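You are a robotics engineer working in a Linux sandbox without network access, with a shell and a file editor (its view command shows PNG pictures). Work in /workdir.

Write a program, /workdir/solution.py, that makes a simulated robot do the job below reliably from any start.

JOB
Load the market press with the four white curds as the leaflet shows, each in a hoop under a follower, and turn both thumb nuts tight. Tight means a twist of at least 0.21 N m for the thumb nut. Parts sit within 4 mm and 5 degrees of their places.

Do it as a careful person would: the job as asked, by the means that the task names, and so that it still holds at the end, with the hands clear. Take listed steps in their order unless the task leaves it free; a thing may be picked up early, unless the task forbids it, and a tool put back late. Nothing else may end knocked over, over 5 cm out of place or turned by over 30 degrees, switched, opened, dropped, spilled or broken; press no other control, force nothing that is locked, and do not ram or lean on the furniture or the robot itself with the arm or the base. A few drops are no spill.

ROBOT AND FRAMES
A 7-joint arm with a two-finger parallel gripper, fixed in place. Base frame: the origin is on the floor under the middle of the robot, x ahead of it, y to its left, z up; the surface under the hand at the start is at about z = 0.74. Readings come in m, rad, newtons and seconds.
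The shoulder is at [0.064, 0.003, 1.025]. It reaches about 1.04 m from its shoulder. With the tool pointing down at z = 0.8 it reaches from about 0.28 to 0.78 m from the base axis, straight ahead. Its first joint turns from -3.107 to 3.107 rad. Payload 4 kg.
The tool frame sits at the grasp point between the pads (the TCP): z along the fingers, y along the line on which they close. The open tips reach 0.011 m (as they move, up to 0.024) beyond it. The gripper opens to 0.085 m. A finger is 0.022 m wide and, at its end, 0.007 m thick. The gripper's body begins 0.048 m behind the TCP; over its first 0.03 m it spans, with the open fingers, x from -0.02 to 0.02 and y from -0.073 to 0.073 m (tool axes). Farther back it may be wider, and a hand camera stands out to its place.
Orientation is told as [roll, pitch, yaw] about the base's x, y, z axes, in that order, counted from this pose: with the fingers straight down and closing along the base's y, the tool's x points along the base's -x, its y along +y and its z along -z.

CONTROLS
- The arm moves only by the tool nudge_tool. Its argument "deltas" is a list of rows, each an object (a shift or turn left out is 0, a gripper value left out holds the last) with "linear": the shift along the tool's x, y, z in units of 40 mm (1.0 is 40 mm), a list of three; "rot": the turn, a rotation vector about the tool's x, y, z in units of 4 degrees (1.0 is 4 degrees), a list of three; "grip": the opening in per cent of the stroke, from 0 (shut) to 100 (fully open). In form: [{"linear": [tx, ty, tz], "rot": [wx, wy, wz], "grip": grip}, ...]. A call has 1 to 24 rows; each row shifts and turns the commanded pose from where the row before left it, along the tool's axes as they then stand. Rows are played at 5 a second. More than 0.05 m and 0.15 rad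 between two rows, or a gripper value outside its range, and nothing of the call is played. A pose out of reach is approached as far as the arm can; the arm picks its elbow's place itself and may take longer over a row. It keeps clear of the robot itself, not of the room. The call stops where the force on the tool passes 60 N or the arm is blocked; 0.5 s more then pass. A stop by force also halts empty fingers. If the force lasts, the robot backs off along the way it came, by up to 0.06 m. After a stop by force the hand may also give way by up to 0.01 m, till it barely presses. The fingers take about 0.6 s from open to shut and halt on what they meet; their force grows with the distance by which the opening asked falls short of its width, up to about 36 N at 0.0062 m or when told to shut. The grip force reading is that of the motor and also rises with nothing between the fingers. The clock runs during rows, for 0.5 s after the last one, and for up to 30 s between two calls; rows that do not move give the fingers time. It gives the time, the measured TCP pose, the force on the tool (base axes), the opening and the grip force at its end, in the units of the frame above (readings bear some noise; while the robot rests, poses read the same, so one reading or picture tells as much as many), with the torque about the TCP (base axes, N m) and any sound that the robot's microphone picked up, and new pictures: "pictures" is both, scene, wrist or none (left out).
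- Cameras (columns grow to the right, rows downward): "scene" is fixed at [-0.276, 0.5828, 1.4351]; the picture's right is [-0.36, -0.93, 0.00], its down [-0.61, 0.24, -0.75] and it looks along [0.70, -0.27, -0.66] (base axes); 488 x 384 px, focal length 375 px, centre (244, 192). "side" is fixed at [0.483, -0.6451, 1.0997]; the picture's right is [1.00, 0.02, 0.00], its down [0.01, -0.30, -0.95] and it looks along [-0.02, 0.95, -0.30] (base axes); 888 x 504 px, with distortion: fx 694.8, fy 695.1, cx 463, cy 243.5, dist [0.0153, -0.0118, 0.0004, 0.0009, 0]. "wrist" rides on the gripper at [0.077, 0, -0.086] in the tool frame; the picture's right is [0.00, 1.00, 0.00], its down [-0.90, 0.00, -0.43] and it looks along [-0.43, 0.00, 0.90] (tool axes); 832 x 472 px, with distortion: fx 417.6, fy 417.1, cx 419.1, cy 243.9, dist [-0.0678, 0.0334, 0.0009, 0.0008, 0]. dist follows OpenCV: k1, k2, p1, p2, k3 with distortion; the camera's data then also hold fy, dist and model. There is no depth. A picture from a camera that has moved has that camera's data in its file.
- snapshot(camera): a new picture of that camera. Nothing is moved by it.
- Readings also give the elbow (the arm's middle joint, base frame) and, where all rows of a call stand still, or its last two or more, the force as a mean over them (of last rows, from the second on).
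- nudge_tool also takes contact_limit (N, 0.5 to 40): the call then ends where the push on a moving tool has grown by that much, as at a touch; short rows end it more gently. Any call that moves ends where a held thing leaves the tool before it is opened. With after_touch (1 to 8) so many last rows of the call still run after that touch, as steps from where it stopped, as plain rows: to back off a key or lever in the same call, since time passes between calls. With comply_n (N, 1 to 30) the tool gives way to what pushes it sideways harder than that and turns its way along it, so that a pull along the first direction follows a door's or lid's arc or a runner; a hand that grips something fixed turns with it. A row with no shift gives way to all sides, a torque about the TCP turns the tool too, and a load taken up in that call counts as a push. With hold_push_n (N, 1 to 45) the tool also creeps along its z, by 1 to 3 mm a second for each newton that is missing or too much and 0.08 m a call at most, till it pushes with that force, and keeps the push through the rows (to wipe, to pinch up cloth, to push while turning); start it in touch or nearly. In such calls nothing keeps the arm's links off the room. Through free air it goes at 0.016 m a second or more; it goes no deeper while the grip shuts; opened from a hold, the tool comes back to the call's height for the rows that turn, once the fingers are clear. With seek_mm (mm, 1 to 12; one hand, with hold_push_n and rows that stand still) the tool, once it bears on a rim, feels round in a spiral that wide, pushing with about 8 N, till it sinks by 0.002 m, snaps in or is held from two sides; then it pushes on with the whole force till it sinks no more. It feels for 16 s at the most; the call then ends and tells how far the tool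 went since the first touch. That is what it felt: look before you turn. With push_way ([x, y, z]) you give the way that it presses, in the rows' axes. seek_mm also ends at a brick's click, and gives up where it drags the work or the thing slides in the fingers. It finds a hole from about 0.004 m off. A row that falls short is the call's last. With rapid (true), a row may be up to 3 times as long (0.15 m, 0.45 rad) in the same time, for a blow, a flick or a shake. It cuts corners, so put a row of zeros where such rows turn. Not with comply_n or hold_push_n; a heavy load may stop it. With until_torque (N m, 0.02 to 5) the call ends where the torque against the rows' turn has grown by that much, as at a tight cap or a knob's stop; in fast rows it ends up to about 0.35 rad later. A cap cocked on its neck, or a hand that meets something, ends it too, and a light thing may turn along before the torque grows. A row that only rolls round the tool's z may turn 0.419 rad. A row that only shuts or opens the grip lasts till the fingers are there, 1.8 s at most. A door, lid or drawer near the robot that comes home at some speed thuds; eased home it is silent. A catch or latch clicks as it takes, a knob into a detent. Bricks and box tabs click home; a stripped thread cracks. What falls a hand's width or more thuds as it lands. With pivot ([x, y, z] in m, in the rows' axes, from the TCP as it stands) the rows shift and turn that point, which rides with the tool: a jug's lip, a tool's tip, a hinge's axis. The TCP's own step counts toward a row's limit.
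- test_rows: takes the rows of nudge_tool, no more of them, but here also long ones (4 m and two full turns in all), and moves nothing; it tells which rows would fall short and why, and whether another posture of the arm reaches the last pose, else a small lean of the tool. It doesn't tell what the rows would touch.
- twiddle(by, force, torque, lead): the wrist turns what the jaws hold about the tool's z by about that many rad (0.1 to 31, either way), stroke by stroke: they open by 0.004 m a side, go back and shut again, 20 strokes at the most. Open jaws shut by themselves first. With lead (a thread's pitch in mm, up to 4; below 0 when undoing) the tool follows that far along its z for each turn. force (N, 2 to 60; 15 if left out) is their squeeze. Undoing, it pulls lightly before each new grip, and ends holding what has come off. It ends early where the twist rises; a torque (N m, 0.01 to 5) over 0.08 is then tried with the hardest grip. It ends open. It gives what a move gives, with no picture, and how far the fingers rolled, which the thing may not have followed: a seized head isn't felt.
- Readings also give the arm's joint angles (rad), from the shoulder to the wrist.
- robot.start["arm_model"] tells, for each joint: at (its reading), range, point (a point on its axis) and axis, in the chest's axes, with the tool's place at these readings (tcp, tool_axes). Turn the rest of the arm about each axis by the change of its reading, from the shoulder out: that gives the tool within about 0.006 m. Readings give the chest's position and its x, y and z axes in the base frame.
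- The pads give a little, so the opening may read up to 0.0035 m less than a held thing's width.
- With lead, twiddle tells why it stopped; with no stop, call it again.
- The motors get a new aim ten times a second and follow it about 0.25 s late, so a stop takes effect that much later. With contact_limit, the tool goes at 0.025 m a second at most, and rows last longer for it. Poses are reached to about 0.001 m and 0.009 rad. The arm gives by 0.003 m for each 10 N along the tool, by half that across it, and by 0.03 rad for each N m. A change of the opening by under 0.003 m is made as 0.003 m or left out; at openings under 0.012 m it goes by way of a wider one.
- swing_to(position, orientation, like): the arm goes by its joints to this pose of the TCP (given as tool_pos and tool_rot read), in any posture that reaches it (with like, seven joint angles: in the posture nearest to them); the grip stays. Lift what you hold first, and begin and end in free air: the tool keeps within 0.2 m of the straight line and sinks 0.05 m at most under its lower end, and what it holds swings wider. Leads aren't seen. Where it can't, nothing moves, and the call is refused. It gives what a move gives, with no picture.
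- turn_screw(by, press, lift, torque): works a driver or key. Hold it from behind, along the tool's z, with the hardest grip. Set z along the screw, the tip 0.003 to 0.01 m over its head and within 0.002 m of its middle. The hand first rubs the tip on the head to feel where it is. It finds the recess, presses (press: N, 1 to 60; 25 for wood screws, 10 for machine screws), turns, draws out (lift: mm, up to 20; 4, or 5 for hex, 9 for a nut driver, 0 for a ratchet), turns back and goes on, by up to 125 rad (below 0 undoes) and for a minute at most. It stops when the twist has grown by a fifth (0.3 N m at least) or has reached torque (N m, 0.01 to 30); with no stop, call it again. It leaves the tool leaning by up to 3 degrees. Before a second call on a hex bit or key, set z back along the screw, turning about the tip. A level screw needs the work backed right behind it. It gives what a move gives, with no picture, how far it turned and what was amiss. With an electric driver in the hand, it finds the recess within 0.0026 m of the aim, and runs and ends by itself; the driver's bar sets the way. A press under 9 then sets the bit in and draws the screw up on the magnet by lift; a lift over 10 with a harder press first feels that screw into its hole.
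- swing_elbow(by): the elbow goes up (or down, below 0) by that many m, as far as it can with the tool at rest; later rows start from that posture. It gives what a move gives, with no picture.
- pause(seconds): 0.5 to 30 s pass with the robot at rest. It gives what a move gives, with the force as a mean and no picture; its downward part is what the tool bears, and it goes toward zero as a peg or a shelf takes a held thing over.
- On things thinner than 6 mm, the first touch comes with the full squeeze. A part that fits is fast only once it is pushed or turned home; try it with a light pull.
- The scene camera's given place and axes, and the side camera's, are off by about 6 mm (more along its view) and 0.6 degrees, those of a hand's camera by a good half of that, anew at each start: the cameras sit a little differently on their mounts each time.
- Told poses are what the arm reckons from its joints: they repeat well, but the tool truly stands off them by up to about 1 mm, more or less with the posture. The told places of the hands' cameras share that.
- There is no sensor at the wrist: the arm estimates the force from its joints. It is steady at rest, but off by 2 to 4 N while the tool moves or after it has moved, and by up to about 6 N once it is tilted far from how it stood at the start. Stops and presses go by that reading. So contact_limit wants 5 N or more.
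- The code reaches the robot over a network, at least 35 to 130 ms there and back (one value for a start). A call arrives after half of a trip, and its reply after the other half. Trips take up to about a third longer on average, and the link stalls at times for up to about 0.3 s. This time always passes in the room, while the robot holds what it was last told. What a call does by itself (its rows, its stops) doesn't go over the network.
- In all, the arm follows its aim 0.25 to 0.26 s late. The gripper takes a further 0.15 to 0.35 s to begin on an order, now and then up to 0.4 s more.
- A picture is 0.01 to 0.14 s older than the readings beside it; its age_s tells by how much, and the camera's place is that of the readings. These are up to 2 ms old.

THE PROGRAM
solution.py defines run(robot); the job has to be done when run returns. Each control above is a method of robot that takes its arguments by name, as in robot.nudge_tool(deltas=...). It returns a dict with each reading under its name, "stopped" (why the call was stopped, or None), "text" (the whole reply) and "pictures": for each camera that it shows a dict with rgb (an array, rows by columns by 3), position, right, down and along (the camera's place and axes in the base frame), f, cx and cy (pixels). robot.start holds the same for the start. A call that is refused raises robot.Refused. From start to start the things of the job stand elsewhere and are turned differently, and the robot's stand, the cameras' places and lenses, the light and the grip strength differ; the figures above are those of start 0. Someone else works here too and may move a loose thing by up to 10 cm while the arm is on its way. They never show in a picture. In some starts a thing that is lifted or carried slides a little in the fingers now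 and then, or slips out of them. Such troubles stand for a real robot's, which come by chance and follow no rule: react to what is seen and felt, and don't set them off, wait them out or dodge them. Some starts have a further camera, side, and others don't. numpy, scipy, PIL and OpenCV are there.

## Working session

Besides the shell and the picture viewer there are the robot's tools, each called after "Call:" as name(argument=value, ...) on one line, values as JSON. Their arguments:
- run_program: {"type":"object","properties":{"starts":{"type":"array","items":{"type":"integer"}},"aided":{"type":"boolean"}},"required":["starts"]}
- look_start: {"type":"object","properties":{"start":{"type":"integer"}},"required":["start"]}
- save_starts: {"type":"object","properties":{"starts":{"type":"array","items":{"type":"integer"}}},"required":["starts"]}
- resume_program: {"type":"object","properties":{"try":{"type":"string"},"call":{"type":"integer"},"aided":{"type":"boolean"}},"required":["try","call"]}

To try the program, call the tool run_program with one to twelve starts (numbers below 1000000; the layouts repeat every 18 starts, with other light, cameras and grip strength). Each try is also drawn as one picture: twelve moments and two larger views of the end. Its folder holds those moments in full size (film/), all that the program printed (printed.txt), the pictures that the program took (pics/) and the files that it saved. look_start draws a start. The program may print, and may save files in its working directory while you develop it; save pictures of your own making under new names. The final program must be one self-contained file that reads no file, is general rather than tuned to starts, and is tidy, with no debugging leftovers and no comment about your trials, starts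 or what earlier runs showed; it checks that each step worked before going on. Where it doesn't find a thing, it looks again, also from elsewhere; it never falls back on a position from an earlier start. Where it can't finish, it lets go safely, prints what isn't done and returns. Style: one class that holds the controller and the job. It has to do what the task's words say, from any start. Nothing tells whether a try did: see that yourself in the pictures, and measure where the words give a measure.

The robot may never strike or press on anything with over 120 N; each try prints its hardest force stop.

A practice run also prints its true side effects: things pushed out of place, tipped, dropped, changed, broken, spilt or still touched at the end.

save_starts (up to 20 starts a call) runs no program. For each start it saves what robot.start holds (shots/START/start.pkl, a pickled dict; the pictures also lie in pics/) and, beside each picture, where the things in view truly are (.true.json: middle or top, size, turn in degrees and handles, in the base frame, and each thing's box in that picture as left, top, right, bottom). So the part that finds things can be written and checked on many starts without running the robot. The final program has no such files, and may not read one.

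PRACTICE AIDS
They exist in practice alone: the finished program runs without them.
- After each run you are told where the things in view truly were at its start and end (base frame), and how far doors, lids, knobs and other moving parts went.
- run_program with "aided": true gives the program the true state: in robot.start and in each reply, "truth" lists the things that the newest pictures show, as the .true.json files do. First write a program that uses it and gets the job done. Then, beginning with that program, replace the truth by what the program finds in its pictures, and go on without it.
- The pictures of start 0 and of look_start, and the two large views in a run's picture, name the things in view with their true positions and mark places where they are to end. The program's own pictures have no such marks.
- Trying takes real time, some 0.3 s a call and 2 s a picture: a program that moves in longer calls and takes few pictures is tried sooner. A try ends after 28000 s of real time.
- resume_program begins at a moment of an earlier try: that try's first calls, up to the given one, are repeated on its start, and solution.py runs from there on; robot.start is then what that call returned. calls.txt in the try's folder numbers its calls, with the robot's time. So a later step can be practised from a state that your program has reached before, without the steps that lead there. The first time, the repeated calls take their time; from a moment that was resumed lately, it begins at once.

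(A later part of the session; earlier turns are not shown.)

```bash
cd /workdir && cat src/00_head.py src/10_geom.py src/20_view.py src/30_shapes.py
```

```text
"""Loads the market press as its leaflet shows and tightens both thumb nuts.

All lengths are in metres and all angles in radians. A pose is a pair (position, rotation matrix).
"""
import itertools
from types import SimpleNamespace as Record

import cv2
import numpy as np
from scipy.optimize import least_squares
from scipy.spatial.transform import Rotation

UP = np.array([0.0, 0.0, 1.0])
TOOL_DOWN = np.diag([-1.0, 1.0, -1.0])
STROKE = 0.085
CAMERA_PLACE, CAMERA_PITCH = np.array([0.0768, 0.0, -0.087]), np.radians(25.5)
SAFE_HEIGHT = 1.04
NUT_HOLD = 0.018
TIGHT = 0.35


# ---------------------------------------------------------------- geometry

def spin(vector):
    """Rotation matrix of a rotation vector."""
    return cv2.Rodrigues(np.asarray(vector, float))[0]


def spin_of(matrix):
    """Rotation vector of a rotation matrix."""
    return Rotation.from_matrix(matrix).as_rotvec()


def unit(vectors):
    return vectors / np.maximum(np.linalg.norm(vectors, axis=-1, keepdims=True), 1e-12)


def wrap(angle):
    return (angle + np.pi) % (2 * np.pi) - np.pi


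def turn_between(a, b):
    """Rotation vector of the shortest turn from direction a to direction b."""
    axis = np.cross(a, b)
    return unit(axis) * np.arctan2(np.linalg.norm(axis), np.dot(a, b))


def tilt_of(rot):
    return np.arccos(np.clip(rot[2, 2], -1, 1))


def apart(a, b):
    """The distance and the angle between two poses."""
    return np.linalg.norm(a[0] - b[0]), np.linalg.norm(spin_of(a[1] @ b[1].T))


def compose(a, b):
    return a[0] + a[1] @ b[0], a[1] @ b[1]


def invert(pose):
    return -pose[1].T @ pose[0], pose[1].T


def shifted(pose, by):
    return pose[0] + by, pose[1]


def carry(pose, points):
    """Points of the pose's own frame in the outer frame."""
    return points @ pose[1].T + pose[0]


def straight(start, end, step=0.04, turn=0.13):
    """Evenly spaced poses that lead from start to end."""
    vector = spin_of(end[1] @ start[1].T)
    count = int(max(np.linalg.norm(end[0] - start[0]) / step, np.linalg.norm(vector) / turn)) + 1
    return [(start[0] + share * (end[0] - start[0]), spin(share * vector) @ start[1])
            for share in np.arange(1, count + 1) / count]


# ---------------------------------------------------------------- the arm

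def measure_arm(start):
    """Shoulder, link lengths and joint ranges from the robot's own model."""
    model = start["arm_model"]
    points = np.array(model["point"])
    shoulder = np.r_[points[0, :2], points[1, 2]]
    return Record(shoulder=shoulder + start["chest position"], range=np.array(model["range"]),
                  upper=np.linalg.norm(points[3] - shoulder), fore=np.linalg.norm(points[5] - points[3]),
                  hand=np.linalg.norm(model["tcp"] - points[5]))


def posture(arm, pose):
    """Joint angles with the elbow up, or None if the pose is beyond the arm's length."""
    wrist = pose[0] - arm.hand * pose[1][:, 2] - arm.shoulder
    span = np.linalg.norm(wrist)
    if not abs(arm.upper - arm.fore) < span < arm.upper + arm.fore:
        return None
    heading = np.arctan2(wrist[1], wrist[0])
    elbow = np.arccos((span ** 2 - arm.upper ** 2 - arm.fore ** 2) / (2 * arm.upper * arm.fore))
    lift = np.arccos(wrist[2] / span) - np.arctan2(arm.fore * np.sin(elbow), arm.upper + arm.fore * np.cos(elbow))
    rest = spin([0, -lift - elbow, 0]) @ spin(-heading * UP) @ pose[1]
    twist = np.arctan2(rest[1, 2], rest[0, 2])
    bend = np.arccos(np.clip(rest[2, 2], -1, 1))
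    roll = np.arctan2(rest[2, 1], -rest[2, 0])
    return np.array([heading, lift, 0.0, elbow, -twist, bend, wrap(np.pi - roll)])


def leeway(arm, pose):
    """How far the joints stay from their ends and from awkward postures; below 0 the pose is unfit."""
    q = posture(arm, pose)
    if q is None:
        return -1.0
    return min(max(q[3] - 0.3, (q[3] - 0.14) / 5), arm.range[3, 1] - 0.03 - q[3], 1.3 - abs(q[4]), q[5] - 0.1,
               arm.range[5, 1] - 0.08 - q[5], (arm.range[6, 1] - 0.3 - abs(q[6])) / 2)


def to_polar(arm, pose):
    """Heading, radius, height, the hand's yaw against the heading, and its lean in the heading's axes."""
    x, y = (pose[0] - arm.shoulder)[:2]
    heading = np.arctan2(y, x)
    local = spin(-heading * UP) @ pose[1]
    lean = turn_between(-UP, local[:, 2])
    level = spin(-lean) @ local
    return np.array([heading, np.hypot(x, y), pose[0][2], np.arctan2(level[1, 0], level[0, 0]), *lean[:2]])


def from_polar(arm, polar):
    heading, radius, height, yaw, lean_x, lean_y = polar
    about = spin(heading * UP)
    place = np.r_[arm.shoulder[:2], height] + radius * about[:, 0]
    return place, about @ spin([lean_x, lean_y, 0]) @ spin((yaw + np.pi) * UP) @ TOOL_DOWN


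def arc(arm, start, end):
    """Poses from start to end round the robot, with the last joint kept off its ends."""
    a, b = to_polar(arm, start), to_polar(arm, end)
    length = np.hypot(max(a[1], b[1]) * (b[0] - a[0]), np.linalg.norm(b[1:3] - a[1:3]))
    angle = np.hypot(b[0] - a[0] + b[3] - a[3], np.linalg.norm(b[4:] - a[4:])) + 0.5 * abs(b[0] - a[0])
    count = int(max(length / 0.04, angle / 0.13)) + 1
    return [from_polar(arm, a + (b - a) * share) for share in np.arange(1, count + 1) / count]


# ---------------------------------------------------------------- the hand

def fingertip(gap):
    """How far the fingertips reach beyond the tool point at this opening."""
    return np.sqrt(0.05715 ** 2 - (gap / 2 - 0.0053) ** 2) - 0.0324


def hand_boxes(gap):
    """The hand as boxes (lowest corner, highest corner) in the tool frame; the first six are the fingers."""
    tip, half = fingertip(gap), gap / 2
    finger = [(0.011, half + 0.008, tip - 0.012, tip), (0.011, half + 0.015, tip - 0.04, tip - 0.007),
              (0.018, half + 0.028, tip - 0.065, tip - 0.033)]
    boxes = [[(-x, half, back), (x, y, front)] for x, y, back, front in finger]
    boxes += [[(-x, -y, back), (x, -half, front)] for x, y, back, front in finger]
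    boxes += [[(-0.020, -0.073, -0.090), (0.020, 0.073, -0.048)],
              [(-0.040, -0.022, -0.300), (0.040, 0.022, -0.085)],
              [(-0.031, -0.038, -0.300), (0.031, 0.038, -0.085)],
              [(0.030, -0.014, -0.125), (0.100, 0.014, -0.078)],
              [(0.030, -0.048, -0.165), (0.083, 0.048, -0.130)],
              [(-0.054, -0.015, -0.122), (-0.030, 0.015, -0.072)]]
    return np.array(boxes)


def corners(box):
    return np.array(list(itertools.product(*np.transpose(box))))


# ---------------------------------------------------------------- pictures

def make_view(picture, gap, camera):
    """A hand-camera picture with its lens, its pose, the tool's pose, and the pixels that the fingers leave free."""
    axes = np.array([picture["right"], picture["down"], picture["along"]]).T
    told = np.array(picture["position"], float), Rotation.from_matrix(axes).as_matrix()
    mount = CAMERA_PLACE, spin([0, -CAMERA_PITCH, 0]) @ spin(np.pi / 2 * UP)
    view = Record(told=told, pose=compose(told, camera.correction), tool=compose(told, invert(mount)),
                  rgb=np.asarray(picture["rgb"], np.uint8), maps={}, table=camera.table,
                  focal=np.array([picture["f"], picture.get("fy", picture["f"])]),
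                  centre=np.array([picture["cx"], picture["cy"]]),
                  dist=np.array(picture.get("dist", np.zeros(5)), float))
    view.smooth = cv2.GaussianBlur(view.rgb.astype(np.float32), (0, 0), 0.8)
    hidden = np.zeros(view.rgb.shape[:2], np.uint8)
    for box in hand_boxes(gap)[:6]:
        cv2.fillConvexPoly(hidden, outline(view, carry(view.tool, corners(box))), 1)
    hidden = cv2.dilate(hidden, np.ones((camera.margin, camera.margin), np.uint8))
    hidden[:2] = hidden[-2:] = hidden[:, :2] = hidden[:, -2:] = 1
    view.free, view.cover = (1 - hidden).astype(np.float32), np.zeros(hidden.shape, np.float32)
    return view


def covered(view, things):
    """The view with, for each pixel, the height of the highest of these things that shows there."""
    cover = np.zeros_like(view.cover)
    pieces = [carry(thing.pose, piece) for thing in things for piece in thing.shape.pieces]
    for piece in sorted(pieces, key=lambda piece: piece[:, 2].max()):
        if ((piece - view.pose[0]) @ view.pose[1][:, 2]).min() > 0.02:
            cv2.fillConvexPoly(cover, outline(view, piece), float(piece[:, 2].max()))
    return Record(**{**vars(view), "cover": cv2.dilate(cover, np.ones((5, 5), np.uint8))})


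def outline(view, points):
    return cv2.convexHull(project(view, points).astype(np.int32))


def project(view, points):
    """Pixels of points."""
    local = (points - view.pose[0]) @ view.pose[1]
    depth = np.maximum(local[..., 2], 0.005)
    x, y = local[..., 0] / depth, local[..., 1] / depth
    square = x * x + y * y
    k1, k2, p1, p2, k3 = view.dist
    gain = 1 + square * (k1 + square * (k2 + square * k3))
    bent = np.stack([x * gain + 2 * p1 * x * y + p2 * (square + 2 * x * x),
                     y * gain + 2 * p2 * x * y + p1 * (square + 2 * y * y)], axis=-1)
    return np.clip(bent * view.focal + view.centre, -9000, 9000)


def sight_lines(view, pixels):
    """Directions of pixels in the camera's axes, at depth 1."""
    matrix = np.array([[view.focal[0], 0, view.centre[0]], [0, view.focal[1], view.centre[1]], [0, 0, 1]])
    flat = cv2.undistortPoints(np.asarray(pixels, float).reshape(-1, 1, 2), matrix, view.dist)[:, 0]
    return np.c_[flat, np.ones(len(flat))]


def on_level(view, pixels, height):
    """Where the pixels' lines of sight meet a level plane."""
    lines = sight_lines(view, pixels) @ view.pose[1].T
    return view.pose[0] + lines * ((height - view.pose[0][2]) / lines[:, 2:])


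def sample(image, pixels):
    """The image at a rows x columns x 2 array of pixels; 0 outside it."""
    return cv2.remap(image, pixels.astype(np.float32), None, cv2.INTER_LINEAR)


def table_colour(views):
    """The median colour of the wooden table top, by which light and colour cast are judged."""
    pixels = np.concatenate([view.smooth[::4, ::4].reshape(-1, 3) for view in views]) + 1
    warm, yellow = np.log(pixels[:, 0] / pixels[:, 1]), np.log(pixels[:, 1] / pixels[:, 2])
    wood = pixels[(warm > 0.1) & (warm < 0.45) & (yellow > warm + 0.02) & (yellow < 0.6) & (pixels[:, 1] > 60)]
    return np.median(wood, axis=0)


def colour_map(view, colour):
    """For each pixel, how much it looks like this colour, from 0 to 1."""
    if not view.maps:
        def above(values, edge, soft=0.04):
            return np.clip(0.5 + (values - edge) / (2 * soft), 0, 1)

        level = np.log((cv2.GaussianBlur(view.smooth, (0, 0), 0.8) + 4) / (view.table + 4).astype(np.float32))
        light = level[..., 1]
        warm, yellow = level[..., 0] - light + 0.26, light - level[..., 2] + 0.36
        clipped = above(view.smooth[..., 0], 248, 5)
        glare = above(view.smooth[..., 1], 244, 5)
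        grey = above(-warm, -0.13) * above(warm, -0.12) * above(light, -0.95, 0.15) * above(yellow, -0.15)
        view.maps.update({
            "wood": above(yellow, 0.3) * above(warm, 0.08) * above(-warm, -0.45) * above(light, -0.45, 0.1),
            "board": above(-yellow, -0.27) * above(warm, 0.1),
            "white": grey * above(0.25 * warm - yellow, 0.08 * clipped - 0.24),
            "red": above(warm - 0.6 * yellow, 0.215, 0.035) * above(warm - yellow, 0.12) * above(-light, -0.1, 0.1),
            "green": above(-warm, 0.13) * above(yellow, 0.02),
            "brass": np.maximum(above(yellow - warm, 0.3, 0.08) * above(yellow, 0.45, 0.08) * above(warm, -0.08), glare)})
    return view.maps[colour]


def shared_features(views):
    """Features that show in two views: the views' numbers and the two lines of sight."""
    sift, found = cv2.SIFT_create(2000, contrastThreshold=0.012), []
    for view in views:
        keys, looks = sift.detectAndCompute(cv2.cvtColor(view.rgb, cv2.COLOR_RGB2GRAY),
                                            cv2.erode(view.free.astype(np.uint8), np.ones((11, 11), np.uint8)))
        found.append((unit(sight_lines(view, np.array([key.pt for key in keys]) - 0.25)), looks))
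    pairs = [(i, j, found[i][0][best.queryIdx], found[j][0][best.trainIdx])
             for i, j in itertools.combinations(range(len(views)), 2)
             for best, second in cv2.BFMatcher().knnMatch(found[i][1], found[j][1], k=2)
             if best.distance < 0.8 * second.distance]
    return map(np.array, zip(*pairs))


def camera_correction(views):
    """How the camera truly sits against its told pose.

    The lines of sight to a shared feature have to meet, and those to the wood grain have to meet
    on the table. Each view may also be off a little by itself.
    """
    first, second, lines_a, lines_b = shared_features(views)
    places, axes = (np.array([view.told[k] for view in views]) for k in (0, 1))

    def meeting(change):
        own = change[6:].reshape(-1, 6)
        origin = places + axes @ change[:3] + own[:, :3]
        turned = Rotation.from_rotvec(own[:, 3:]).as_matrix() @ axes @ spin(change[3:6])
        a, b = np.einsum("nij,nj->ni", turned[first], lines_a), np.einsum("nij,nj->ni", turned[second], lines_b)
        base, normal = origin[second] - origin[first], np.cross(a, b)
        across_a, across_b, sine = np.cross(base, a), np.cross(base, b), np.linalg.norm(normal, axis=1) + 1e-9
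        miss = (normal * base).sum(axis=1) / np.hypot(*np.linalg.norm([across_a, across_b], axis=2))
        drop = (across_b * normal).sum(axis=1) / sine ** 2 * a[:, 2]
        return miss * views[0].focal[0], origin[first, 2] + drop, sine * views[0].focal[0] / (np.abs(drop) + 0.01) / 1.4

    def misses(change):
        miss, height, gain = meeting(change)
        return np.r_[miss[kept], ((height - TABLE) * gain)[on_table], 0.6 * change / spread]

    change = np.zeros(6 + 6 * len(views))
    for pixels, search, freedom in ((5.0, None, 0.1), (1.5, None, 0.1), (0.8, 0.016, 0.3), (0.6, 0.003, 1), (0.3, 0.0, 1)):
        spread = freedom * np.r_[[0.01] * 3, [0.05] * 3, ([0.0004] * 3 + [0.001] * 3) * len(views)]
        miss, height, _ = meeting(change)
        kept = (np.abs(miss) < 4 * pixels) & (np.abs(height - TABLE - 0.1) < 0.2)
        on_table = np.zeros(len(kept), bool)
        if search is not None:
            levels = TABLE + np.linspace(-search, search, 33)[:, None]
            crowd, below = ((np.abs(height[kept] - levels + step) < 0.003).sum(axis=1) for step in (0, BOARD - TABLE))
            on_table = kept & (np.abs(height - levels[np.argmax(crowd - 2 * below)]) < 0.003)
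        change = least_squares(misses, change, loss="soft_l1" if search else "cauchy", f_scale=pixels,
                               x_scale=spread, max_nfev=10).x
    return change[:3], spin(change[3:6])


# ---------------------------------------------------------------- the things of the job

def ring(radius, height, count=36, x=0.0):
    angles = (np.arange(count) + 0.5) * 2 * np.pi / count
    return np.c_[x + radius * np.cos(angles), radius * np.sin(angles), np.full(count, height)]


def block(x, y, z):
    return corners([(-x, -y, -z), (x, y, z)])


def barrel(radius, height, end_radius, bevel):
    return np.concatenate([ring(r, side * z) for r, z in ((radius, height - bevel), (end_radius, height))
                           for side in (-1, 1)])


def lattice(half, step):
    """Points on the top and the bottom of a block."""
    spans = [np.linspace(-h, h, int(2 * h / step) + 2) for h in half[:2]]
    return np.array(list(itertools.product(*spans, (-half[2], half[2]))))


def marks(points, darker, face):
    """Edges inside a thing's outline: points, the way to the darker side, and the face that must be seen."""
    points = np.array(points, float)
    return np.stack([points, np.broadcast_to(darker, points.shape), np.broadcast_to(face, points.shape)], axis=1)


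def rim_marks(radius, height, count=36):
    """A top edge above a darker wall."""
    return marks(ring(radius, height, count), ring(1, 0, count), unit(ring(1, 0.02, count)))


def face_marks(radius, height, count=36, x=0.0):
    """A round face inside a darker bevel."""
    return marks(ring(radius, height, count, x), ring(1, 0, count), UP)


def hole_marks(radius, height, count=16, x=0.0):
    return marks(ring(radius, height, count, x), -ring(1, 0, count), UP)


def beam_marks(width, height):
    """The holes of a plank or bar, and its long top edges above their darker sides."""
    return [hole_marks(0.0055, height, x=side * ROD) for side in (-1, 1)] + [
        marks([(x, side * width, height) for x in np.linspace(-0.11, 0.11, 24)], (0, side, 0), (0, side, 0))
        for side in (-1, 1)]


def groove_marks(height):
    """The grooves of a plank's two drain discs."""
    found = []
    for middle, k, side in itertools.product((-SEAT, SEAT), range(-3, 4), (-1, 1)):
        y = 0.00555 * k
        half = np.sqrt(0.0212 ** 2 - y ** 2)
        found.append(marks([(middle + x * half, y + side * 0.00065, height) for x in (-0.6, 0.6)], (0, -side, 0), UP))
        found.append(marks([(middle + side * half, y, height)], (-side, 0, 0), UP))
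    return found


def both_ends(found):
    return found + [mark * (1, -1, -1) for mark in found]


def make_part(name, colour, body, edges, depths, squeeze, offsets=None):
    """A part: a convex body round its middle, the edges that show inside its outline, and how to hold it.

    The fingertips go down its sides by one of the depths and shut by squeeze further than its width.
    Long parts are held at one of the offsets from their middle.
    """
    half = np.full(3, np.linalg.norm(body[:, :2], axis=1).max())
    if offsets:
        half = body.max(axis=0)
        skin = lattice(half, 0.008)
    else:
        half[2] = body[:, 2].max()
        skin = np.concatenate([ring(half[0], z, 20) for z in np.linspace(-half[2], half[2], 5)]
                              + [ring(0.008, half[2], 3)])
    return Record(name=name, colour=colour, pieces=[body], marks=np.concatenate(edges), half=half, skin=skin,
                  is_round=not offsets, depths=depths, squeeze=squeeze, offsets=offsets or (0.0,))


def make_stand():
    """The tray and its two rods; the origin is on the table."""
    rods = [np.r_[ring(0.004, 0.1, 16, x), ring(0.004, ROD_TOP - 0.001, 16, x), ring(0.003, ROD_TOP, 16, x)]
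            for x in (-ROD, ROD)]
    sides = [(x, side * 0.059, 0.011) for x in np.linspace(-0.11, 0.11, 16) for side in (-1, 1)]
    ends = [(side * 0.134, y, 0.011) for y in np.linspace(-0.04, 0.04, 8) for side in (-1, 1)]
    edges = [marks(sides, np.sign(sides) * (0, 1, 0), UP), marks(ends, np.sign(ends) * (1, 0, 0), UP)]
    edges += [face_marks(0.003, ROD_TOP, 16, x) for x in (-ROD, ROD)]
    tray = lattice((0.14, 0.065, 0.02), 0.008)
    skin = [tray[(tray[:, 2] > 0) & (np.abs(tray[:, :2]) > (0.13, 0.055)).any(axis=1)]]
    skin += [ring(0.0045, z, 6, x) for x in (-ROD, ROD) for z in np.linspace(0.01, ROD_TOP, 22)]
    return Record(name="stand", colour=None, pieces=rods, marks=np.concatenate(edges), skin=np.concatenate(skin),
                  half=np.array([0.14, 0.065, ROD_TOP]), is_round=False)


def make_leaflet():
    """The leaflet as an obstacle; the origin is under its lower edge, and it leans back along y."""
    sheet = lattice((0.225, 0.155, 0.012), 0.015) + (0, 0.15, 0)
    return Record(name="leaflet", skin=sheet @ spin([np.radians(61), 0, 0]).T, half=np.array([0.21, 0.15, 0.13]),
                  is_round=False)


TABLE, BOARD = 0.740, 0.750
ROD, SEAT, ROD_TOP, TRAY_FLOOR = 0.098, 0.042, 0.220, 0.009
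DISC, HUB, LEAD_IN, PITCH = 0.006, 0.0045, 0.0075, 0.00125
PLANK = make_part("plank", None, block(0.115, 0.028, 0.007), beam_marks(0.028, 0.007) + groove_marks(0.007 + DISC),
                  (0.0115, 0.009, 0.006), 0.012, (0.023, 0.0, -0.03, 0.06, -0.06))
BAR = make_part("bar", "green", block(0.115, 0.014, 0.01), both_ends(beam_marks(0.014, 0.01)),
                (0.016, 0.012, 0.008), 0.012, (-0.027, 0.023, -0.06, 0.06))
HOOP = make_part("hoop", "white", barrel(0.028, 0.027, 0.028, 0.001),
                 both_ends([rim_marks(0.028, 0.027), hole_marks(0.025, 0.0258, 36)]), (0.026, 0.018), 0.004)
CURD = make_part("curd", "white", barrel(0.023, 0.019, 0.0204, 0.003), both_ends([rim_marks(0.0204, 0.019)]),
                 (0.02, 0.017, 0.013), 0.0045)
FOLLOWER = make_part("follower", "red", barrel(0.0235, 0.015, 0.0215, 0.002),
                     both_ends([rim_marks(0.0235, 0.013), face_marks(0.0215, 0.015)]), (0.015, 0.011), 0.012)
NUT = make_part("thumb nut", "brass", barrel(0.015, 0.0055, 0.015, 0.001),
                both_ends([rim_marks(0.015, 0.0055, 24), hole_marks(0.004, 0.0055)]), (0.011, 0.008, 0.005), 0.012)
NUT.skin = np.r_[NUT.skin, ring(0.007, -0.0055 - HUB, 8)]
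STAND, LEAFLET = make_stand(), make_leaflet()
CURD_TOP = Record(**{**vars(CURD), "pieces": [], "colour": None, "marks": face_marks(0.0204, 0.019, 48)})


def as_held(shape, gap):
    """The part's shape between the fingers, where a curd is squashed along its y."""
    scale = np.array([1, min(gap / 0.046, 1) if shape is CURD else 1, 1])
    edges = shape.marks.copy()
    edges[:, 0] *= scale
    return Record(**{**vars(shape), "pieces": [shape.pieces[0] * scale], "marks": edges,
                     "colour": None if shape.is_round else shape.colour})


def twin(shape, pose, like):
    """Of the poses that look the same as this one, the one that is turned least from the rotation like."""
    axis = pose[1][:, 2] * (1 if pose[1][:, 2] @ like[:, 2] > 0 else -1)
    rot = spin(turn_between(like[:, 2], axis)) @ like
    if not shape.is_round:
        rot = spin(turn_between(rot[:, 0], pose[1][:, 0] * (1 if pose[1][:, 0] @ rot[:, 0] > 0 else -1))) @ rot
    return pose[0], rot


def leaflet_steps():
    """The parts in the leaflet's order.

    Each step tells where the part's middle goes in the stand's frame, which earlier step's part
    guides it (None for the rods), and the height of the tip or rim that it has to find on its way down.
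    """
    steps, floor = [], TRAY_FLOOR

    def add(shape, x, bottom, guide, mouth):
        steps.append(Record(shape=shape, place=np.array([x, 0, bottom + shape.half[2]]), guide=guide, mouth=mouth))
        return bottom + 2 * shape.half[2]

    for _ in range(2):
        plank = len(steps)
        face = add(PLANK, 0, floor, None, ROD_TOP)
        rim, _ = (add(HOOP, x, face, plank, face + DISC) for x in (-SEAT, SEAT))
        curds, _ = (add(CURD, x, face + DISC, plank + k, rim) for k, x in ((1, -SEAT), (2, SEAT)))
        floor, _ = (add(FOLLOWER, x, curds, plank + k, rim) for k, x in ((1, -SEAT), (2, SEAT)))
    add(BAR, 0, floor, None, ROD_TOP)
    for x in (-ROD, ROD):
        add(NUT, x, ROD_TOP - LEAD_IN + HUB, None, ROD_TOP)
    return steps
```

```bash
cd /workdir && cat src/40_fit.py src/50_plan.py; cat dev.py build.py
```

```text
# ---------------------------------------------------------------- finding things

def contour(view, shape, pose):
    """Points on the thing's outline and inner edges, their pixels, and the edges' normals in the picture."""
    points, normals = [], []
    for piece in shape.pieces:
        local = (carry(pose, piece) - view.pose[0]) @ view.pose[1]
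        flat = local[:, :2] / np.maximum(local[:, 2:], 0.01)
        order = cv2.convexHull(flat.astype(np.float32), returnPoints=False)[:, 0]
        order = np.r_[order, order[0]]
        sides = np.diff(flat[order], axis=0)
        run = np.r_[0, np.cumsum(np.linalg.norm(sides, axis=1))]
        spots = np.linspace(0, run[-1], (60 if shape.is_round else 110) + 1)[:-1]
        side = np.searchsorted(run, spots, side="right") - 1
        share = ((spots - run[side]) / (run[side + 1] - run[side]))[:, None]
        points.append(carry(pose, piece[order[side]] * (1 - share) + piece[order[side + 1]] * share))
        normals.append(unit(sides[side][:, ::-1] * (1, -1)))
    outline_count = sum(map(len, points))
    inner, darker, face = carry(pose, shape.marks[:, 0]), *(shape.marks[:, k] @ pose[1].T for k in (1, 2))
    eye = unit(view.pose[0] - inner)
    seen = ((eye * face).sum(axis=1) > 0.08) & (eye @ pose[1][:, 2] * np.sign(shape.marks[:, 0, 2]) > 0.1)
    inner, darker = inner[seen], darker[seen]
    here = project(view, inner)
    along = project(view, inner + 1e-4 * np.cross(darker, pose[1][:, 2])) - here
    across = unit(along[:, ::-1] * (1, -1))
    down = project(view, inner + 1e-4 * (darker - pose[1][:, 2] * (shape.marks[seen, 2, 2:] ** 2 < 0.5)
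                                         * np.sign(shape.marks[seen, 0, 2:]))) - here
    points.append(inner)
    normals.append(across * np.sign((across * down).sum(axis=1))[:, None])
    points, normals = np.concatenate(points), np.concatenate(normals)
    marked = np.arange(len(points)) >= outline_count
    in_shade = (points[:, 2] < pose[0][2] + 0.008) & (shape is CURD)
    return Record(points=points, pixels=project(view, points), normals=normals, marked=marked,
                  coloured=~marked & ~in_shade)


def edge_profiles(view, shape, lines, reach):
    """Across each contour point: how strong an edge is at each pixel offset, by contrast and by colour."""
    offsets = np.arange(-reach - 2, reach + 3)
    pixels = lines.pixels[:, None] + lines.normals[:, None] * offsets[:, None]
    image = np.sqrt(sample(view.smooth, pixels) + 10)
    drop = (image[:, 1:-3] - image[:, 3:-1]) / np.sqrt(view.table[1] / 160)
    shaded = lines.marked[:, None] & (shape.name != "curd")
    contrast = np.where(shaded, np.maximum(drop.mean(axis=2), 0), np.sqrt((drop ** 2).mean(axis=2)))
    tint = sample(colour_map(view, shape.colour), pixels) if shape.colour else np.zeros(pixels.shape[:2])
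    step = np.maximum(tint[:, :-4] - tint[:, 4:], 0) * lines.coloured[:, None]
    free = (sample(view.free, pixels) > 0.99) & (sample(view.cover, pixels) < lines.points[:, 2:] + 0.003)
    free = free[:, :-4] & free[:, 4:]
    return contrast * free, step * free, free[:, reach]


def edge_offsets(view, shape, lines, reach):
    """For each contour point, how far off the best edge lies (pixels) and how much it counts."""
    contrast, step, free = edge_profiles(view, shape, lines, reach)
    offsets = np.arange(-reach, reach + 1)
    strength = contrast / (contrast + 1.0)
    if reach > 3 and shape.colour:
        strength = np.where(lines.coloured[:, None], 0.3 * strength + step, 0.7 * strength)
    best = np.argmax(strength * np.exp(-0.5 * (offsets / (1.0 * reach)) ** 2), axis=1)
    rows = np.arange(len(best))
    for _ in range(2):
        best = np.clip(best, 1, 2 * reach - 1)
        best = best + np.argmax([strength[rows, best + k] for k in (-1, 0, 1)], axis=0) - 1
    inside = (best > 0) & (best < 2 * reach)
    best = np.clip(best, 1, 2 * reach - 1)
    before, peak, after = ((contrast if reach <= 3 else strength)[rows, best + k] for k in (-1, 0, 1))
    fraction = np.clip(0.5 * (after - before) / np.maximum(2 * peak - before - after, 1e-6), -0.5, 0.5)
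    return offsets[best] + fraction, strength[rows, best] ** 2 * inside * free


def fit(views, shape, start, slack, reaches, axes=np.eye(3)):
    """The pose near start whose contour lies on the pictures' edges.

    slack tells how far the pose may be off: three shifts along the axes and three turns about them.
    Each round looks as many pixels to both sides as its entry in reaches.
    """
    pose, scaled = start, np.kron(np.eye(2), axes) / slack
    stiffness = scaled @ scaled.T
    for reach in reaches:
        slopes, misses, weights = [], [], []
        for view in views:
            lines = contour(view, shape, pose)
            miss, weight = edge_offsets(view, shape, lines, reach)
            moved = project(view, lines.points[:, None] + 1e-4 * np.eye(3)) - lines.pixels[:, None]
            slope = np.einsum("nij,nj->ni", moved, lines.normals) / 1e-4
            slopes.append(np.c_[slope, np.cross(lines.points - pose[0], slope)])
            misses.append(miss)
            weights.append(weight)
        slope, miss, weight = map(np.concatenate, (slopes, misses, weights))
        back = np.r_[start[0] - pose[0], spin_of(start[1] @ pose[1].T)]
        change, width = np.zeros(6), max(0.6, 0.3 * reach - 0.3)
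        for scale in (2.5, 1.5, 1.0, 1.0):
            trust = weight / (1 + ((miss - slope @ change) / (scale * width)) ** 2) ** 2 / (2 * width) ** 2
            change = np.linalg.solve((slope.T * trust) @ slope + stiffness, (slope.T * trust) @ miss + stiffness @ back)
        pose = pose[0] + change[:3], spin(change[3:]) @ pose[1]
    return pose


def support(views, shape, pose):
    """The share of the thing's visible contour that the pictures bear out, from 0 to 1."""
    good, count = 0.0, 0
    for view in views:
        lines = contour(view, shape, pose)
        contrast, step, free = edge_profiles(view, shape, lines, 3)
        near = contrast[:, 2:5].max(axis=1)
        sharp = np.clip(near / 0.7, 0, 1) * (near >= 0.9 * contrast.max(axis=1))
        if shape.colour:
            sharp = np.where(lines.coloured, 0.5 * sharp + 0.5 * np.clip(1.6 * step[:, 2:5].max(axis=1), 0, 1), sharp)
        good, count = good + sharp[free].sum(), count + free.sum()
    return good / max(count, 40)


def track(view, shape, grip, jolted=True):
    """The pose in the hand of a part that was last seen at grip, and its support.

    One view tells little of a small part's distance. So such a part is taken to have stayed or to have
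    slid straight up or down, unless it may have been jolted and another pose is clearly better.
    """
    last, across = compose(view.tool, grip), view.tool[1][:, 1]
    ahead = unit(np.cross(across, UP))
    axes, wide = np.c_[ahead, across, np.cross(ahead, across)], (30, 20, 12, 8, 5, 3, 3)
    tries = [(0.0, 0.0, 0.0, (5, 3, 3))]
    tries += [(0.04, down, 0.0, (8, 5, 3, 3)) for down in (0.003, 0.006, 0.009, 0.012, -0.003, -0.006)]
    tries += [(0.15, down, pitch, wide) for down in (0.0, 0.006) for pitch in (-0.25, 0, 0.25) if jolted]
    best = None
    for handicap, down, pitch, reaches in tries:
        if best and best.merit > 0.9 - handicap:
            break
        sure = shape.is_round and handicap < 0.1
        slack = (0.00005 if sure else 0.01, 0.001, 0.01, 0.02, 0.02 if sure else 0.3, 0.02)
        pose = fit([view], shape, (last[0] - down * UP, spin(pitch * across) @ last[1]), slack, reaches, axes)
        score = support([view], shape, pose)
        merit = score - handicap * (1 if shape.is_round else 0.3)
        if best is None or merit > best.merit:
            best = Record(merit=merit, score=score, grip=compose(invert(view.tool), pose))
    return best.grip, best.score


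def visible_share(view, shape, pose):
    pixels = project(view, carry(pose, shape.skin[::3]))
    return sample(view.free, pixels[None]).mean()


def footprint(shape, angle, cell):
    """A filter that answers to the thing as it shows from above, turned by this angle."""
    size = int((shape.half[0] + 0.03) / cell)
    u, v = np.meshgrid(*[np.arange(-size, size + 1) * cell] * 2)
    x, y = u * np.cos(angle) + v * np.sin(angle), v * np.cos(angle) - u * np.sin(angle)
    radius = np.hypot(x, y) / shape.half[0]
    beyond = np.maximum(np.abs(x) - shape.half[0], np.abs(y) - shape.half[1])
    if shape.is_round:
        inner = np.abs(radius - 0.92) < 0.09 if shape is HOOP else np.abs(radius - 0.6) < 0.25
        outer = np.abs(radius - 1.4) < 0.15
    elif shape is LEAFLET:
        inner = (np.abs(x) < 0.205) & (np.abs(y - 0.012) < 0.008)
        outer = (np.abs(x) < 0.205) & (np.abs(y + 0.012) < 0.008) | (np.abs(np.abs(x) - 0.228) < 0.012) & (np.abs(y) < 0.012)
    else:
        inner, outer = np.abs(beyond + 0.009) < 0.006, np.abs(beyond - 0.011) < 0.006
    return (inner / inner.sum() - outer / outer.sum()).astype(np.float32)


def level_grid(middle, radius, cell, height):
    steps = np.arange(-radius, radius, cell)
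    return np.stack([*np.meshgrid(middle[0] + steps, middle[1] + steps), np.full((len(steps),) * 2, height)], axis=-1)


def colour_plan(views, colour, grid):
    """How much each point of a level grid shows this colour; steep looks count most."""
    total, weight = np.zeros(grid.shape[:2], np.float32), np.zeros(grid.shape[:2], np.float32)
    for view in views:
        pixels = project(view, grid)
        steep = sample(view.free, pixels) * unit(view.pose[0] - grid)[..., 2].astype(np.float32) ** 8
        total += steep * sample(colour_map(view, colour), pixels)
        weight += steep
    return total / (weight + 0.003)


def colour_hints(views, shape, colour, height, middle, radius, count):
    """The likeliest places and yaws of a thing whose colour shows at this height."""
    cell = 0.002 if shape.is_round else 0.003 if shape is BAR else 0.005
    grid = level_grid(middle, radius + shape.half[0] + 0.02, cell, height)
    plan = colour_plan(views, colour, grid)
    angles = [0.0] if shape.is_round else np.arange(0, 2 * np.pi if shape is LEAFLET else np.pi, np.pi / 36)
    answers = np.array([cv2.filter2D(plan, -1, footprint(shape, angle, cell)) for angle in angles])
    best, found = answers.max(axis=0), []
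    best[np.linalg.norm(grid[..., :2] - middle[:2], axis=-1) > radius] = 0
    while len(found) < count and best.max() > 0.35:
        row, column = np.unravel_index(np.argmax(best), best.shape)
        found.append((grid[row, column], angles[np.argmax(answers[:, row, column])]))
        cv2.circle(best, (int(column), int(row)), int(max(0.025, shape.half[1]) / cell), 0, -1)
    return found


def plank_hints(views, middle, radius):
    """Places and yaws of pairs of dark holes in light wood that are as far apart as the rods."""
    grid = level_grid(middle, radius + ROD + 0.02, 0.002, BOARD + 0.012)
    collar, found = cv2.circle(np.zeros((11, 11), np.uint8), (5, 5), 5, 1), []
    for view in views:
        light = np.log(sample(view.smooth[..., 0], project(view, grid)) + 4)
        around = cv2.erode(light, collar)
        depth = (around - light) * (around > np.log(0.6 * view.table[0]))
        holes = grid[(depth > 0.4) & (depth == cv2.dilate(depth, np.ones((9, 9), np.uint8)))]
        for a, b in itertools.combinations(holes, 2):
            place, misfit = (a + b) / 2, abs(np.linalg.norm(a - b) - 2 * ROD)
            between = sample(view.smooth[..., 0], project(view, np.linspace(a, b, 21)[None, 2:-2]))
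            if misfit < 0.02 and np.linalg.norm((place - middle)[:2]) < radius and between.min() > 0.45 * view.table[0]:
                found.append((misfit, place, np.arctan2(b[1] - a[1], b[0] - a[0])))
    return [hint[1:] for hint in sorted(found, key=lambda hint: hint[0])[:12]]


def resting_poses(shape, place, yaw):
    """Ways in which a thing may rest near this place: upright, leaning on an edge, or on its side."""
    def rest(floor, lean, turn=np.eye(3)):
        rot = spin(lean) @ spin(yaw * UP) @ turn
        return np.r_[place[:2], floor - carry((0, rot), shape.skin)[:, 2].min()], rot

    poses = [rest(BOARD, 0 * UP), rest(TABLE, 0 * UP)]
    if not shape.is_round:
        across = spin(yaw * UP)[:, 1]
        poses += [rest(TABLE, side * 0.3 * np.cross(across, UP)) for side in (-1, 1)]
        poses += [rest(TABLE, side * 0.1 * across) for side in (-1, 1)]
        return poses + [rest(BOARD - 0.005, 0 * UP, spin([np.pi / 2, 0, 0]))] * (shape is BAR)
    poses += [rest(TABLE, 0.4 * axis) for axis in ring(1, 0, 6)]
    poses += [rest(TABLE, 0.85 * axis) for axis in ring(1, 0, 8)] * (shape is NUT)
    return poses + [rest(BOARD - 0.005, np.pi / 2 * axis) for axis in ring(1, 0, 12)[:6]]


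def best_views(views, shape, pose, count=3):
    """The views that show the thing whole, from near and from above."""
    def worth(view):
        way = view.pose[0] - pose[0]
        return visible_share(view, shape, pose) ** 2 * way[2] ** 2 / np.linalg.norm(way) ** 3

    return [view for view in sorted(views, key=worth, reverse=True)[:count] if visible_share(view, shape, pose) > 0.4]


def refine(views, shape, pose, reaches=(5, 3, 3), flat=False):
    """The thing fitted near this pose. One that stands flat has less freedom, and so needs less support."""
    slack = (0.01, 0.01, 0.0004, 0.003, 0.003, 0.2) if flat else (0.01, 0.01, 0.005, 0.3, 0.3, 0.2)
    pose = fit(views, shape, pose, slack, reaches)
    lowest = carry(pose, shape.skin)[:, 2].min()
    afloat = max(abs(lowest - (TABLE + BOARD) / 2) - 0.008, 0)
    return Record(shape=shape, pose=pose, score=support(views, shape, pose) + 0.04 * flat - min(10 * afloat, 0.1))


def identify(views, shape, place, yaw, guess=None):
    """The thing near this place, in the pose that the views bear out best."""
    starts, wide = resting_poses(shape, place, yaw), (10, 7, 5, 3)
    views = best_views(views, shape, starts[0])
    if not views:
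        return Record(shape=shape, pose=starts[0], score=0.0)
    flat = [refine(views, shape, start, (14,) + wide + (3,), flat=True) for start in starts[:2]]
    tries = [refine(views, shape, guess or starts[0], wide)]
    if max(thing.score for thing in flat + tries) < 0.9:
        tries += [refine(views, shape, start, wide) for start in starts[1:]]
    tries = [refine(views, shape, thing.pose) for thing in sorted(tries, key=lambda thing: -thing.score)[:3]]
    return max(flat + tries, key=lambda thing: thing.score)


def overlap(a, b):
    """Whether two findings claim the same room."""
    inside = np.abs(carry(compose(invert(a.pose), b.pose), 0.6 * b.shape.skin)) < 0.8 * a.shape.half
    return np.linalg.norm(a.pose[0] - b.pose[0]) < 0.022 or inside.all(axis=1).mean() > 0.15


def scan(views, middle, radius):
    """All loose parts within radius of middle."""
    found = []
    for shape, height, count in ((PLANK, None, 2), (BAR, 0.768, 1), (HOOP, 0.8, 4), (CURD, 0.782, 4),
                                 (FOLLOWER, 0.776, 4), (NUT, 0.763, 2)):
        if shape is PLANK:
            hints = plank_hints(views, middle, radius)
        else:
            hints = colour_hints(views, shape, shape.colour, height, middle, radius, count + 3)
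        for place, yaw in hints:
            if not any(np.linalg.norm((thing.pose[0] - place)[:2]) < 0.018 and thing.score > 0.8 for thing in found):
                found.append(identify(views, shape, place, yaw))
    things = []
    for thing in sorted(found, key=lambda thing: -thing.score):
        if thing.score > 0.55 and not any(overlap(other, thing) for other in things):
            things.append(thing)
    return things


# ---------------------------------------------------------------- choosing poses for the hand

def skins(things):
    return np.concatenate([carry(thing.pose, thing.shape.skin) for thing in things])


def near(points, place, radius):
    return points[np.linalg.norm(points[:, :2] - place[:2], axis=1) < radius]


def distance(pose, boxes, points):
    """How near the points come to the boxes, which ride with the pose."""
    local = (points - pose[0]) @ pose[1]
    local = local[((local > boxes.min(axis=(0, 1)) - 0.05) & (local < boxes.max(axis=(0, 1)) + 0.05)).all(axis=1)]
    outside = np.maximum(np.maximum(boxes[:, :1] - local, local - boxes[:, 1:]), 0)
    return np.sqrt((outside ** 2).sum(axis=2).min(initial=0.05 ** 2))


def hand_corners(tool, gap):
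    return carry(tool, np.concatenate([corners(box) for box in hand_boxes(gap)]))


def floor_map(views, middle):
    """A function that tells the height of the table or the board under points near middle."""
    cell, radius = 0.003, 0.2
    board = colour_plan(views, "board", level_grid(middle, radius, cell, BOARD)) > 0.5
    board = cv2.dilate(cv2.morphologyEx(board.astype(np.uint8), cv2.MORPH_OPEN, np.ones((3, 3))), np.ones((3, 3)))

    def height(points):
        column, row = np.clip(np.round((points[:, :2] - middle[:2] + radius) / cell).astype(int), 0, len(board) - 1).T
        return np.where(board[row, column], BOARD, TABLE)

    return height


def turns(shape):
    """The turns about its upright axis that leave a part as it is."""
    return [(np.zeros(3), spin(yaw * UP)) for yaw in np.arange(0, 2 * np.pi, np.pi / (18 if shape.is_round else 1))]


def holds(shape):
    """Ways to hold an upright part: what each costs, the tool's pose in the part's frame, and its roll."""
    found = []
    for pitch, roll, (far, offset), (shallow, depth) in itertools.product(
            np.radians([0, 8, -8, 16, -16, 25, -25, 35, -35, 45, -45]), np.radians([0, 6, -6, 12, -12]),
            enumerate(shape.offsets), enumerate(shape.depths)):
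        rot = TOOL_DOWN @ spin([0, pitch, 0])
        pad = np.array([offset, 0, shape.half[2] - depth + 0.008])
        tool = pad - rot[:, 2] * (fingertip(2 * shape.half[1]) - 0.008), rot
        found.append((2 * abs(pitch) + 8 * abs(roll) + 0.6 * far + 0.5 * shallow, tool, roll))
    return sorted(found, key=lambda hold: hold[0])


def awkwardness(arm, tools):
    """What it costs the arm to pass through these tool poses; infinite if it cannot."""
    least = min(leeway(arm, tool) for tool in tools)
    return 3 * max(0.2 - least, 0) + 0.08 * abs(to_polar(arm, tools[0])[3]) if least > 0 else np.inf


def raised(arm, tool, height):
    """The pose lifted to at least this height, and drawn in or out as far as the arm needs."""
    polar = to_polar(arm, tool)
    polar[2] = max(polar[2], height)
    for _ in range(30):
        if leeway(arm, from_polar(arm, polar)) > min(0.05, leeway(arm, tool) - 0.001):
            break
        polar[1] += 0.01 * np.sign(0.45 - polar[1])
        polar[4:] *= 0.98
    return from_polar(arm, polar)


def free_spots(views, shape, points, start):
    """Upright poses of a part on bare table and clear of the points, those nearest to start first."""
    cell = 0.01
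    grid = level_grid(np.array([0.35, 0.05]), 0.7, cell, TABLE)
    bare = (colour_plan(views, "wood", grid) > 0.6).astype(np.uint8)
    column, row = np.clip(np.round((points[:, :2] - grid[0, 0, :2]) / cell).astype(int), 0, len(bare) - 1).T
    bare[row, column] = 0
    spots = grid[cv2.distanceTransform(bare, cv2.DIST_L2, 5) * cell > shape.half[0] + 0.025]
    spots = spots[np.abs(np.linalg.norm(spots[:, :2], axis=1) - 0.58) < 0.14]
    spots = spots[np.argsort(np.linalg.norm(spots - start, axis=1))[:600:15]] - shape.skin[:, 2].min() * UP
    return [(spot, spin(np.arctan2(spot[1], spot[0]) * UP)) for spot in spots]


def plan_release(arm, shape, hold, seat, mouth, points):
    """The best tool pose in which to let go of a part that is to sit at seat, or None.

    The part comes straight down from above the height mouth, which is None on the bare table.
    If it goes into a hoop, it is let go just so high that the fingers stay clear of the rim.
    """
    best, boxes, points = None, hand_boxes(2 * shape.half[1] + 0.012), near(points, seat[0], 0.35)
    lowest = hand_corners(compose(seat, hold), 2 * shape.half[1] - 0.004)[:, 2].min()
    drop, depth = 0.0007, mouth - seat[0][2] + shape.half[2] if mouth else 0.02
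    if mouth and shape in (CURD, FOLLOWER):
        drop = max(drop, mouth + 0.003 - lowest)
    if drop > max(depth - 0.006, 0.001) or lowest < TABLE + 0.0005:
        return None
    if mouth and shape is NUT and tilt_of(hold[1] @ TOOL_DOWN) > 0.1:
        return None
    for turn in turns(shape):
        tool = shifted(compose(compose(seat, turn), hold), drop * UP)
        cost = awkwardness(arm, [tool, shifted(tool, (depth + 0.025) * UP)])
        if cost < (best.cost if best else np.inf):
            way = [shifted(tool, rise * UP) for rise in np.arange(0, SAFE_HEIGHT - tool[0][2], 0.02)]
            fingers, body = (min(distance(pose, part, points) for pose in way) for part in (boxes[:6], boxes[6:]))
            cost += 60 * max(0.005 - fingers, 0) + 60 * max(0.018 - body, 0)
            if fingers > 0.001 and body > 0.003 and cost < (best.cost if best else np.inf):
                best = Record(cost=cost, drop=drop, tool=tool, room=body)
    return best


def plan_grasp(arm, thing, points, floor, onward):
    """The best way to pick a thing up, or None. onward tells what a hold costs at the other end."""
    shape, best, points = thing.shape, None, near(points, thing.pose[0], 0.3)
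    width = 2 * shape.half[1]
    sides = [thing.pose] + [compose(thing.pose, (np.zeros(3), spin([np.pi, 0, 0])))] * (shape is not PLANK)
    frames = [compose(side, turn) for side in sides if side[1][2, 2] > -0.3 for turn in turns(shape)]
    for base, hold, roll in holds(shape):
        if best and base > best.cost:
            break
        options = []
        for frame in frames:
            tool = compose(compose(frame, hold), (np.zeros(3), spin([roll, 0, 0])))
            start = shifted(tool, -0.06 * tool[1][:, 2])
            if tool[1][2, 2] > -0.55:
                continue
            cost = base + 0.6 * abs(tool[1][2, 1]) + awkwardness(arm, [tool, start, shifted(tool, 0.05 * UP)])
            if cost < (best.cost if best else np.inf):
                options += grasp_options(cost, tool, start, frame, width, points, floor)
        extra = onward(hold) if options else np.inf
        for option in options:
            if option.cost + extra < (best.cost if best else np.inf):
                best = Record(**{**vars(option), "cost": option.cost + extra, "hold": hold})
    return best


def grasp_options(cost, tool, start, frame, width, points, floor):
    """The openings with which the hand fits round a thing in this pose."""
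    tips = np.concatenate([hand_corners(tool, gap) for gap in (width, width + 0.015)])
    if (tips[:, 2] - floor(tips)).min() < 0.0015:
        return []
    options = []
    for spare, penalty in ((0.024, 0.0), (0.015, 0.2), (0.009, 0.6)):
        boxes = hand_boxes(width + spare)
        boxes[:, 0, 2] -= 0.06
        room = distance(tool, boxes, points)
        if room > 0.001:
            options.append(Record(cost=cost + penalty + 60 * max(0.012 - room, 0), tool=tool, start=start,
                                  frame=frame, opening=width + spare, room=room))
        if room > 0.012:
            break
    return options

# ================================================================ dev layer
import pickle, time, traceback, base64, os
np.set_printoptions(suppress=True, linewidth=200, precision=3)
SHAPES = {s.name: s for s in (PLANK, BAR, HOOP, CURD, FOLLOWER, NUT, STAND, LEAFLET)}
class Spy:
    def __init__(self, robot): self._r = robot; self.calls = 0; self.start = robot.start; self.Refused = robot.Refused; self.truth = robot.start.get('truth')
    def __getattr__(self, name):
        f = getattr(self._r, name)
        def call(**k):
            r = f(**k); self.calls += 1
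            if r.get('truth'): self.truth = r['truth']
            return r
        return call
def pack(t): return None if t is None else {**vars(t), 'shape': t.shape.name}
def unpack(d): return None if d is None else Record(**{**d, 'shape': SHAPES[d['shape']]})
class Dev(MarketPress):
    def __init__(self, robot):
        self.log = open('log.txt', 'w'); self.n = 0; self.t0 = time.time(); self.tag = ''
        super().__init__(Spy(robot))
    def say(self, *a): print('[%d %.0fs]' % (self.robot.calls, self.reply['time_s']), *a, file=self.log, flush=True)
    def change(self, a, b): return '%s %s' % (np.round((a[0] - b[0]) * 1000, 1), np.round(np.degrees(spin_of(a[1] @ b[1].T)), 1))
    def show(self, things):
        self.say('seen', '; '.join('%s %s t%.0f %.2f' % (t.shape.name, np.round(t.pose[0] * 1000).astype(int), np.degrees(tilt_of(t.pose[1])), t.score) for t in things))
    def state(self):
        return dict(camera=vars(self.camera), built=[pack(t) for t in self.built], loose=[pack(t) for t in self.loose], stand=pack(self.stand), leaflet=pack(self.leaflet), held=pack(self.held), aim=self.aim, calls=self.robot.calls)
    def restore(self, d):
        self.camera = Record(**d['camera']); self.built = [unpack(t) for t in d['built']]; self.loose = [unpack(t) for t in d['loose']]
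        self.stand, self.leaflet, self.held, self.aim = unpack(d['stand']), unpack(d['leaflet']), unpack(d['held']), d['aim']
        self.robot.calls = d['calls']
        self.overview = [make_view({**p, 'rgb': cv2.imdecode(p['png'], 1)}, p['gap'], self.camera) for p in d.get('overview', [])]
    def mark(self):
        self.say('==== step', len(self.built), 'real %.0f' % (time.time() - self.t0))
        pickle.dump(self.state(), open('state_%d.pkl' % self.robot.calls, 'wb'))
    def snap(self):
        pic = super().snap(); d = dict(pic)
        d['png'] = cv2.imencode('.png', np.asarray(d.pop('rgb'), np.uint8))[1]
        d.update(gap=self.gap, state=self.state(), truth=self.robot.truth, who=[f.name for f in traceback.extract_stack()[-6:-1]])
        pickle.dump(d, open('pic_%03d.pkl' % self.n, 'wb')); self.say('pic', self.n); self.n += 1
        return pic
def run(robot):
    job = Dev(robot)
    try:
        if STATE: job.restore(pickle.loads(base64.b64decode(STATE)))
        EXPERIMENT(job)
    except Exception:
        job.say(traceback.format_exc()); print(traceback.format_exc().splitlines()[-1])
    job.say('end real %.0f' % (time.time() - job.t0))
def EXPERIMENT(job):
    job.resume() if STATE else job.run()
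"""build.py final | dev [state.pkl] [experiment.py]"""
import sys,glob,base64,re
src=''.join(open(f).read() for f in sorted(glob.glob('src/*.py')))
if sys.argv[1]=='final':
    src=''.join(l for l in src.splitlines(True) if not l.rstrip().endswith('#D'))
else:
    src+=open('dev.py').read(); st=None
    for a in sys.argv[2:]:
        if a.endswith('.pkl'): 
            import pickle,os,cv2
            d=pickle.load(open(a,'rb')); d['overview']=[]
            for n in range(8):
                f=os.path.dirname(a)+'/pic_%03d.pkl'%n; p=pickle.load(open(f,'rb')); p.pop('state'); p.pop('truth')
                p['png']=cv2.imencode('.jpg',cv2.imdecode(p['png'],1),[cv2.IMWRITE_JPEG_QUALITY,60])[1]; d['overview'].append(p)
            st=base64.b64encode(pickle.dumps(d))
        else: src+=open(a).read()
    src+='\nSTATE=%r\n'%st
open('solution.py','w').write(src); compile(src,'solution.py','exec'); print(len(src.splitlines()),'lines')
```

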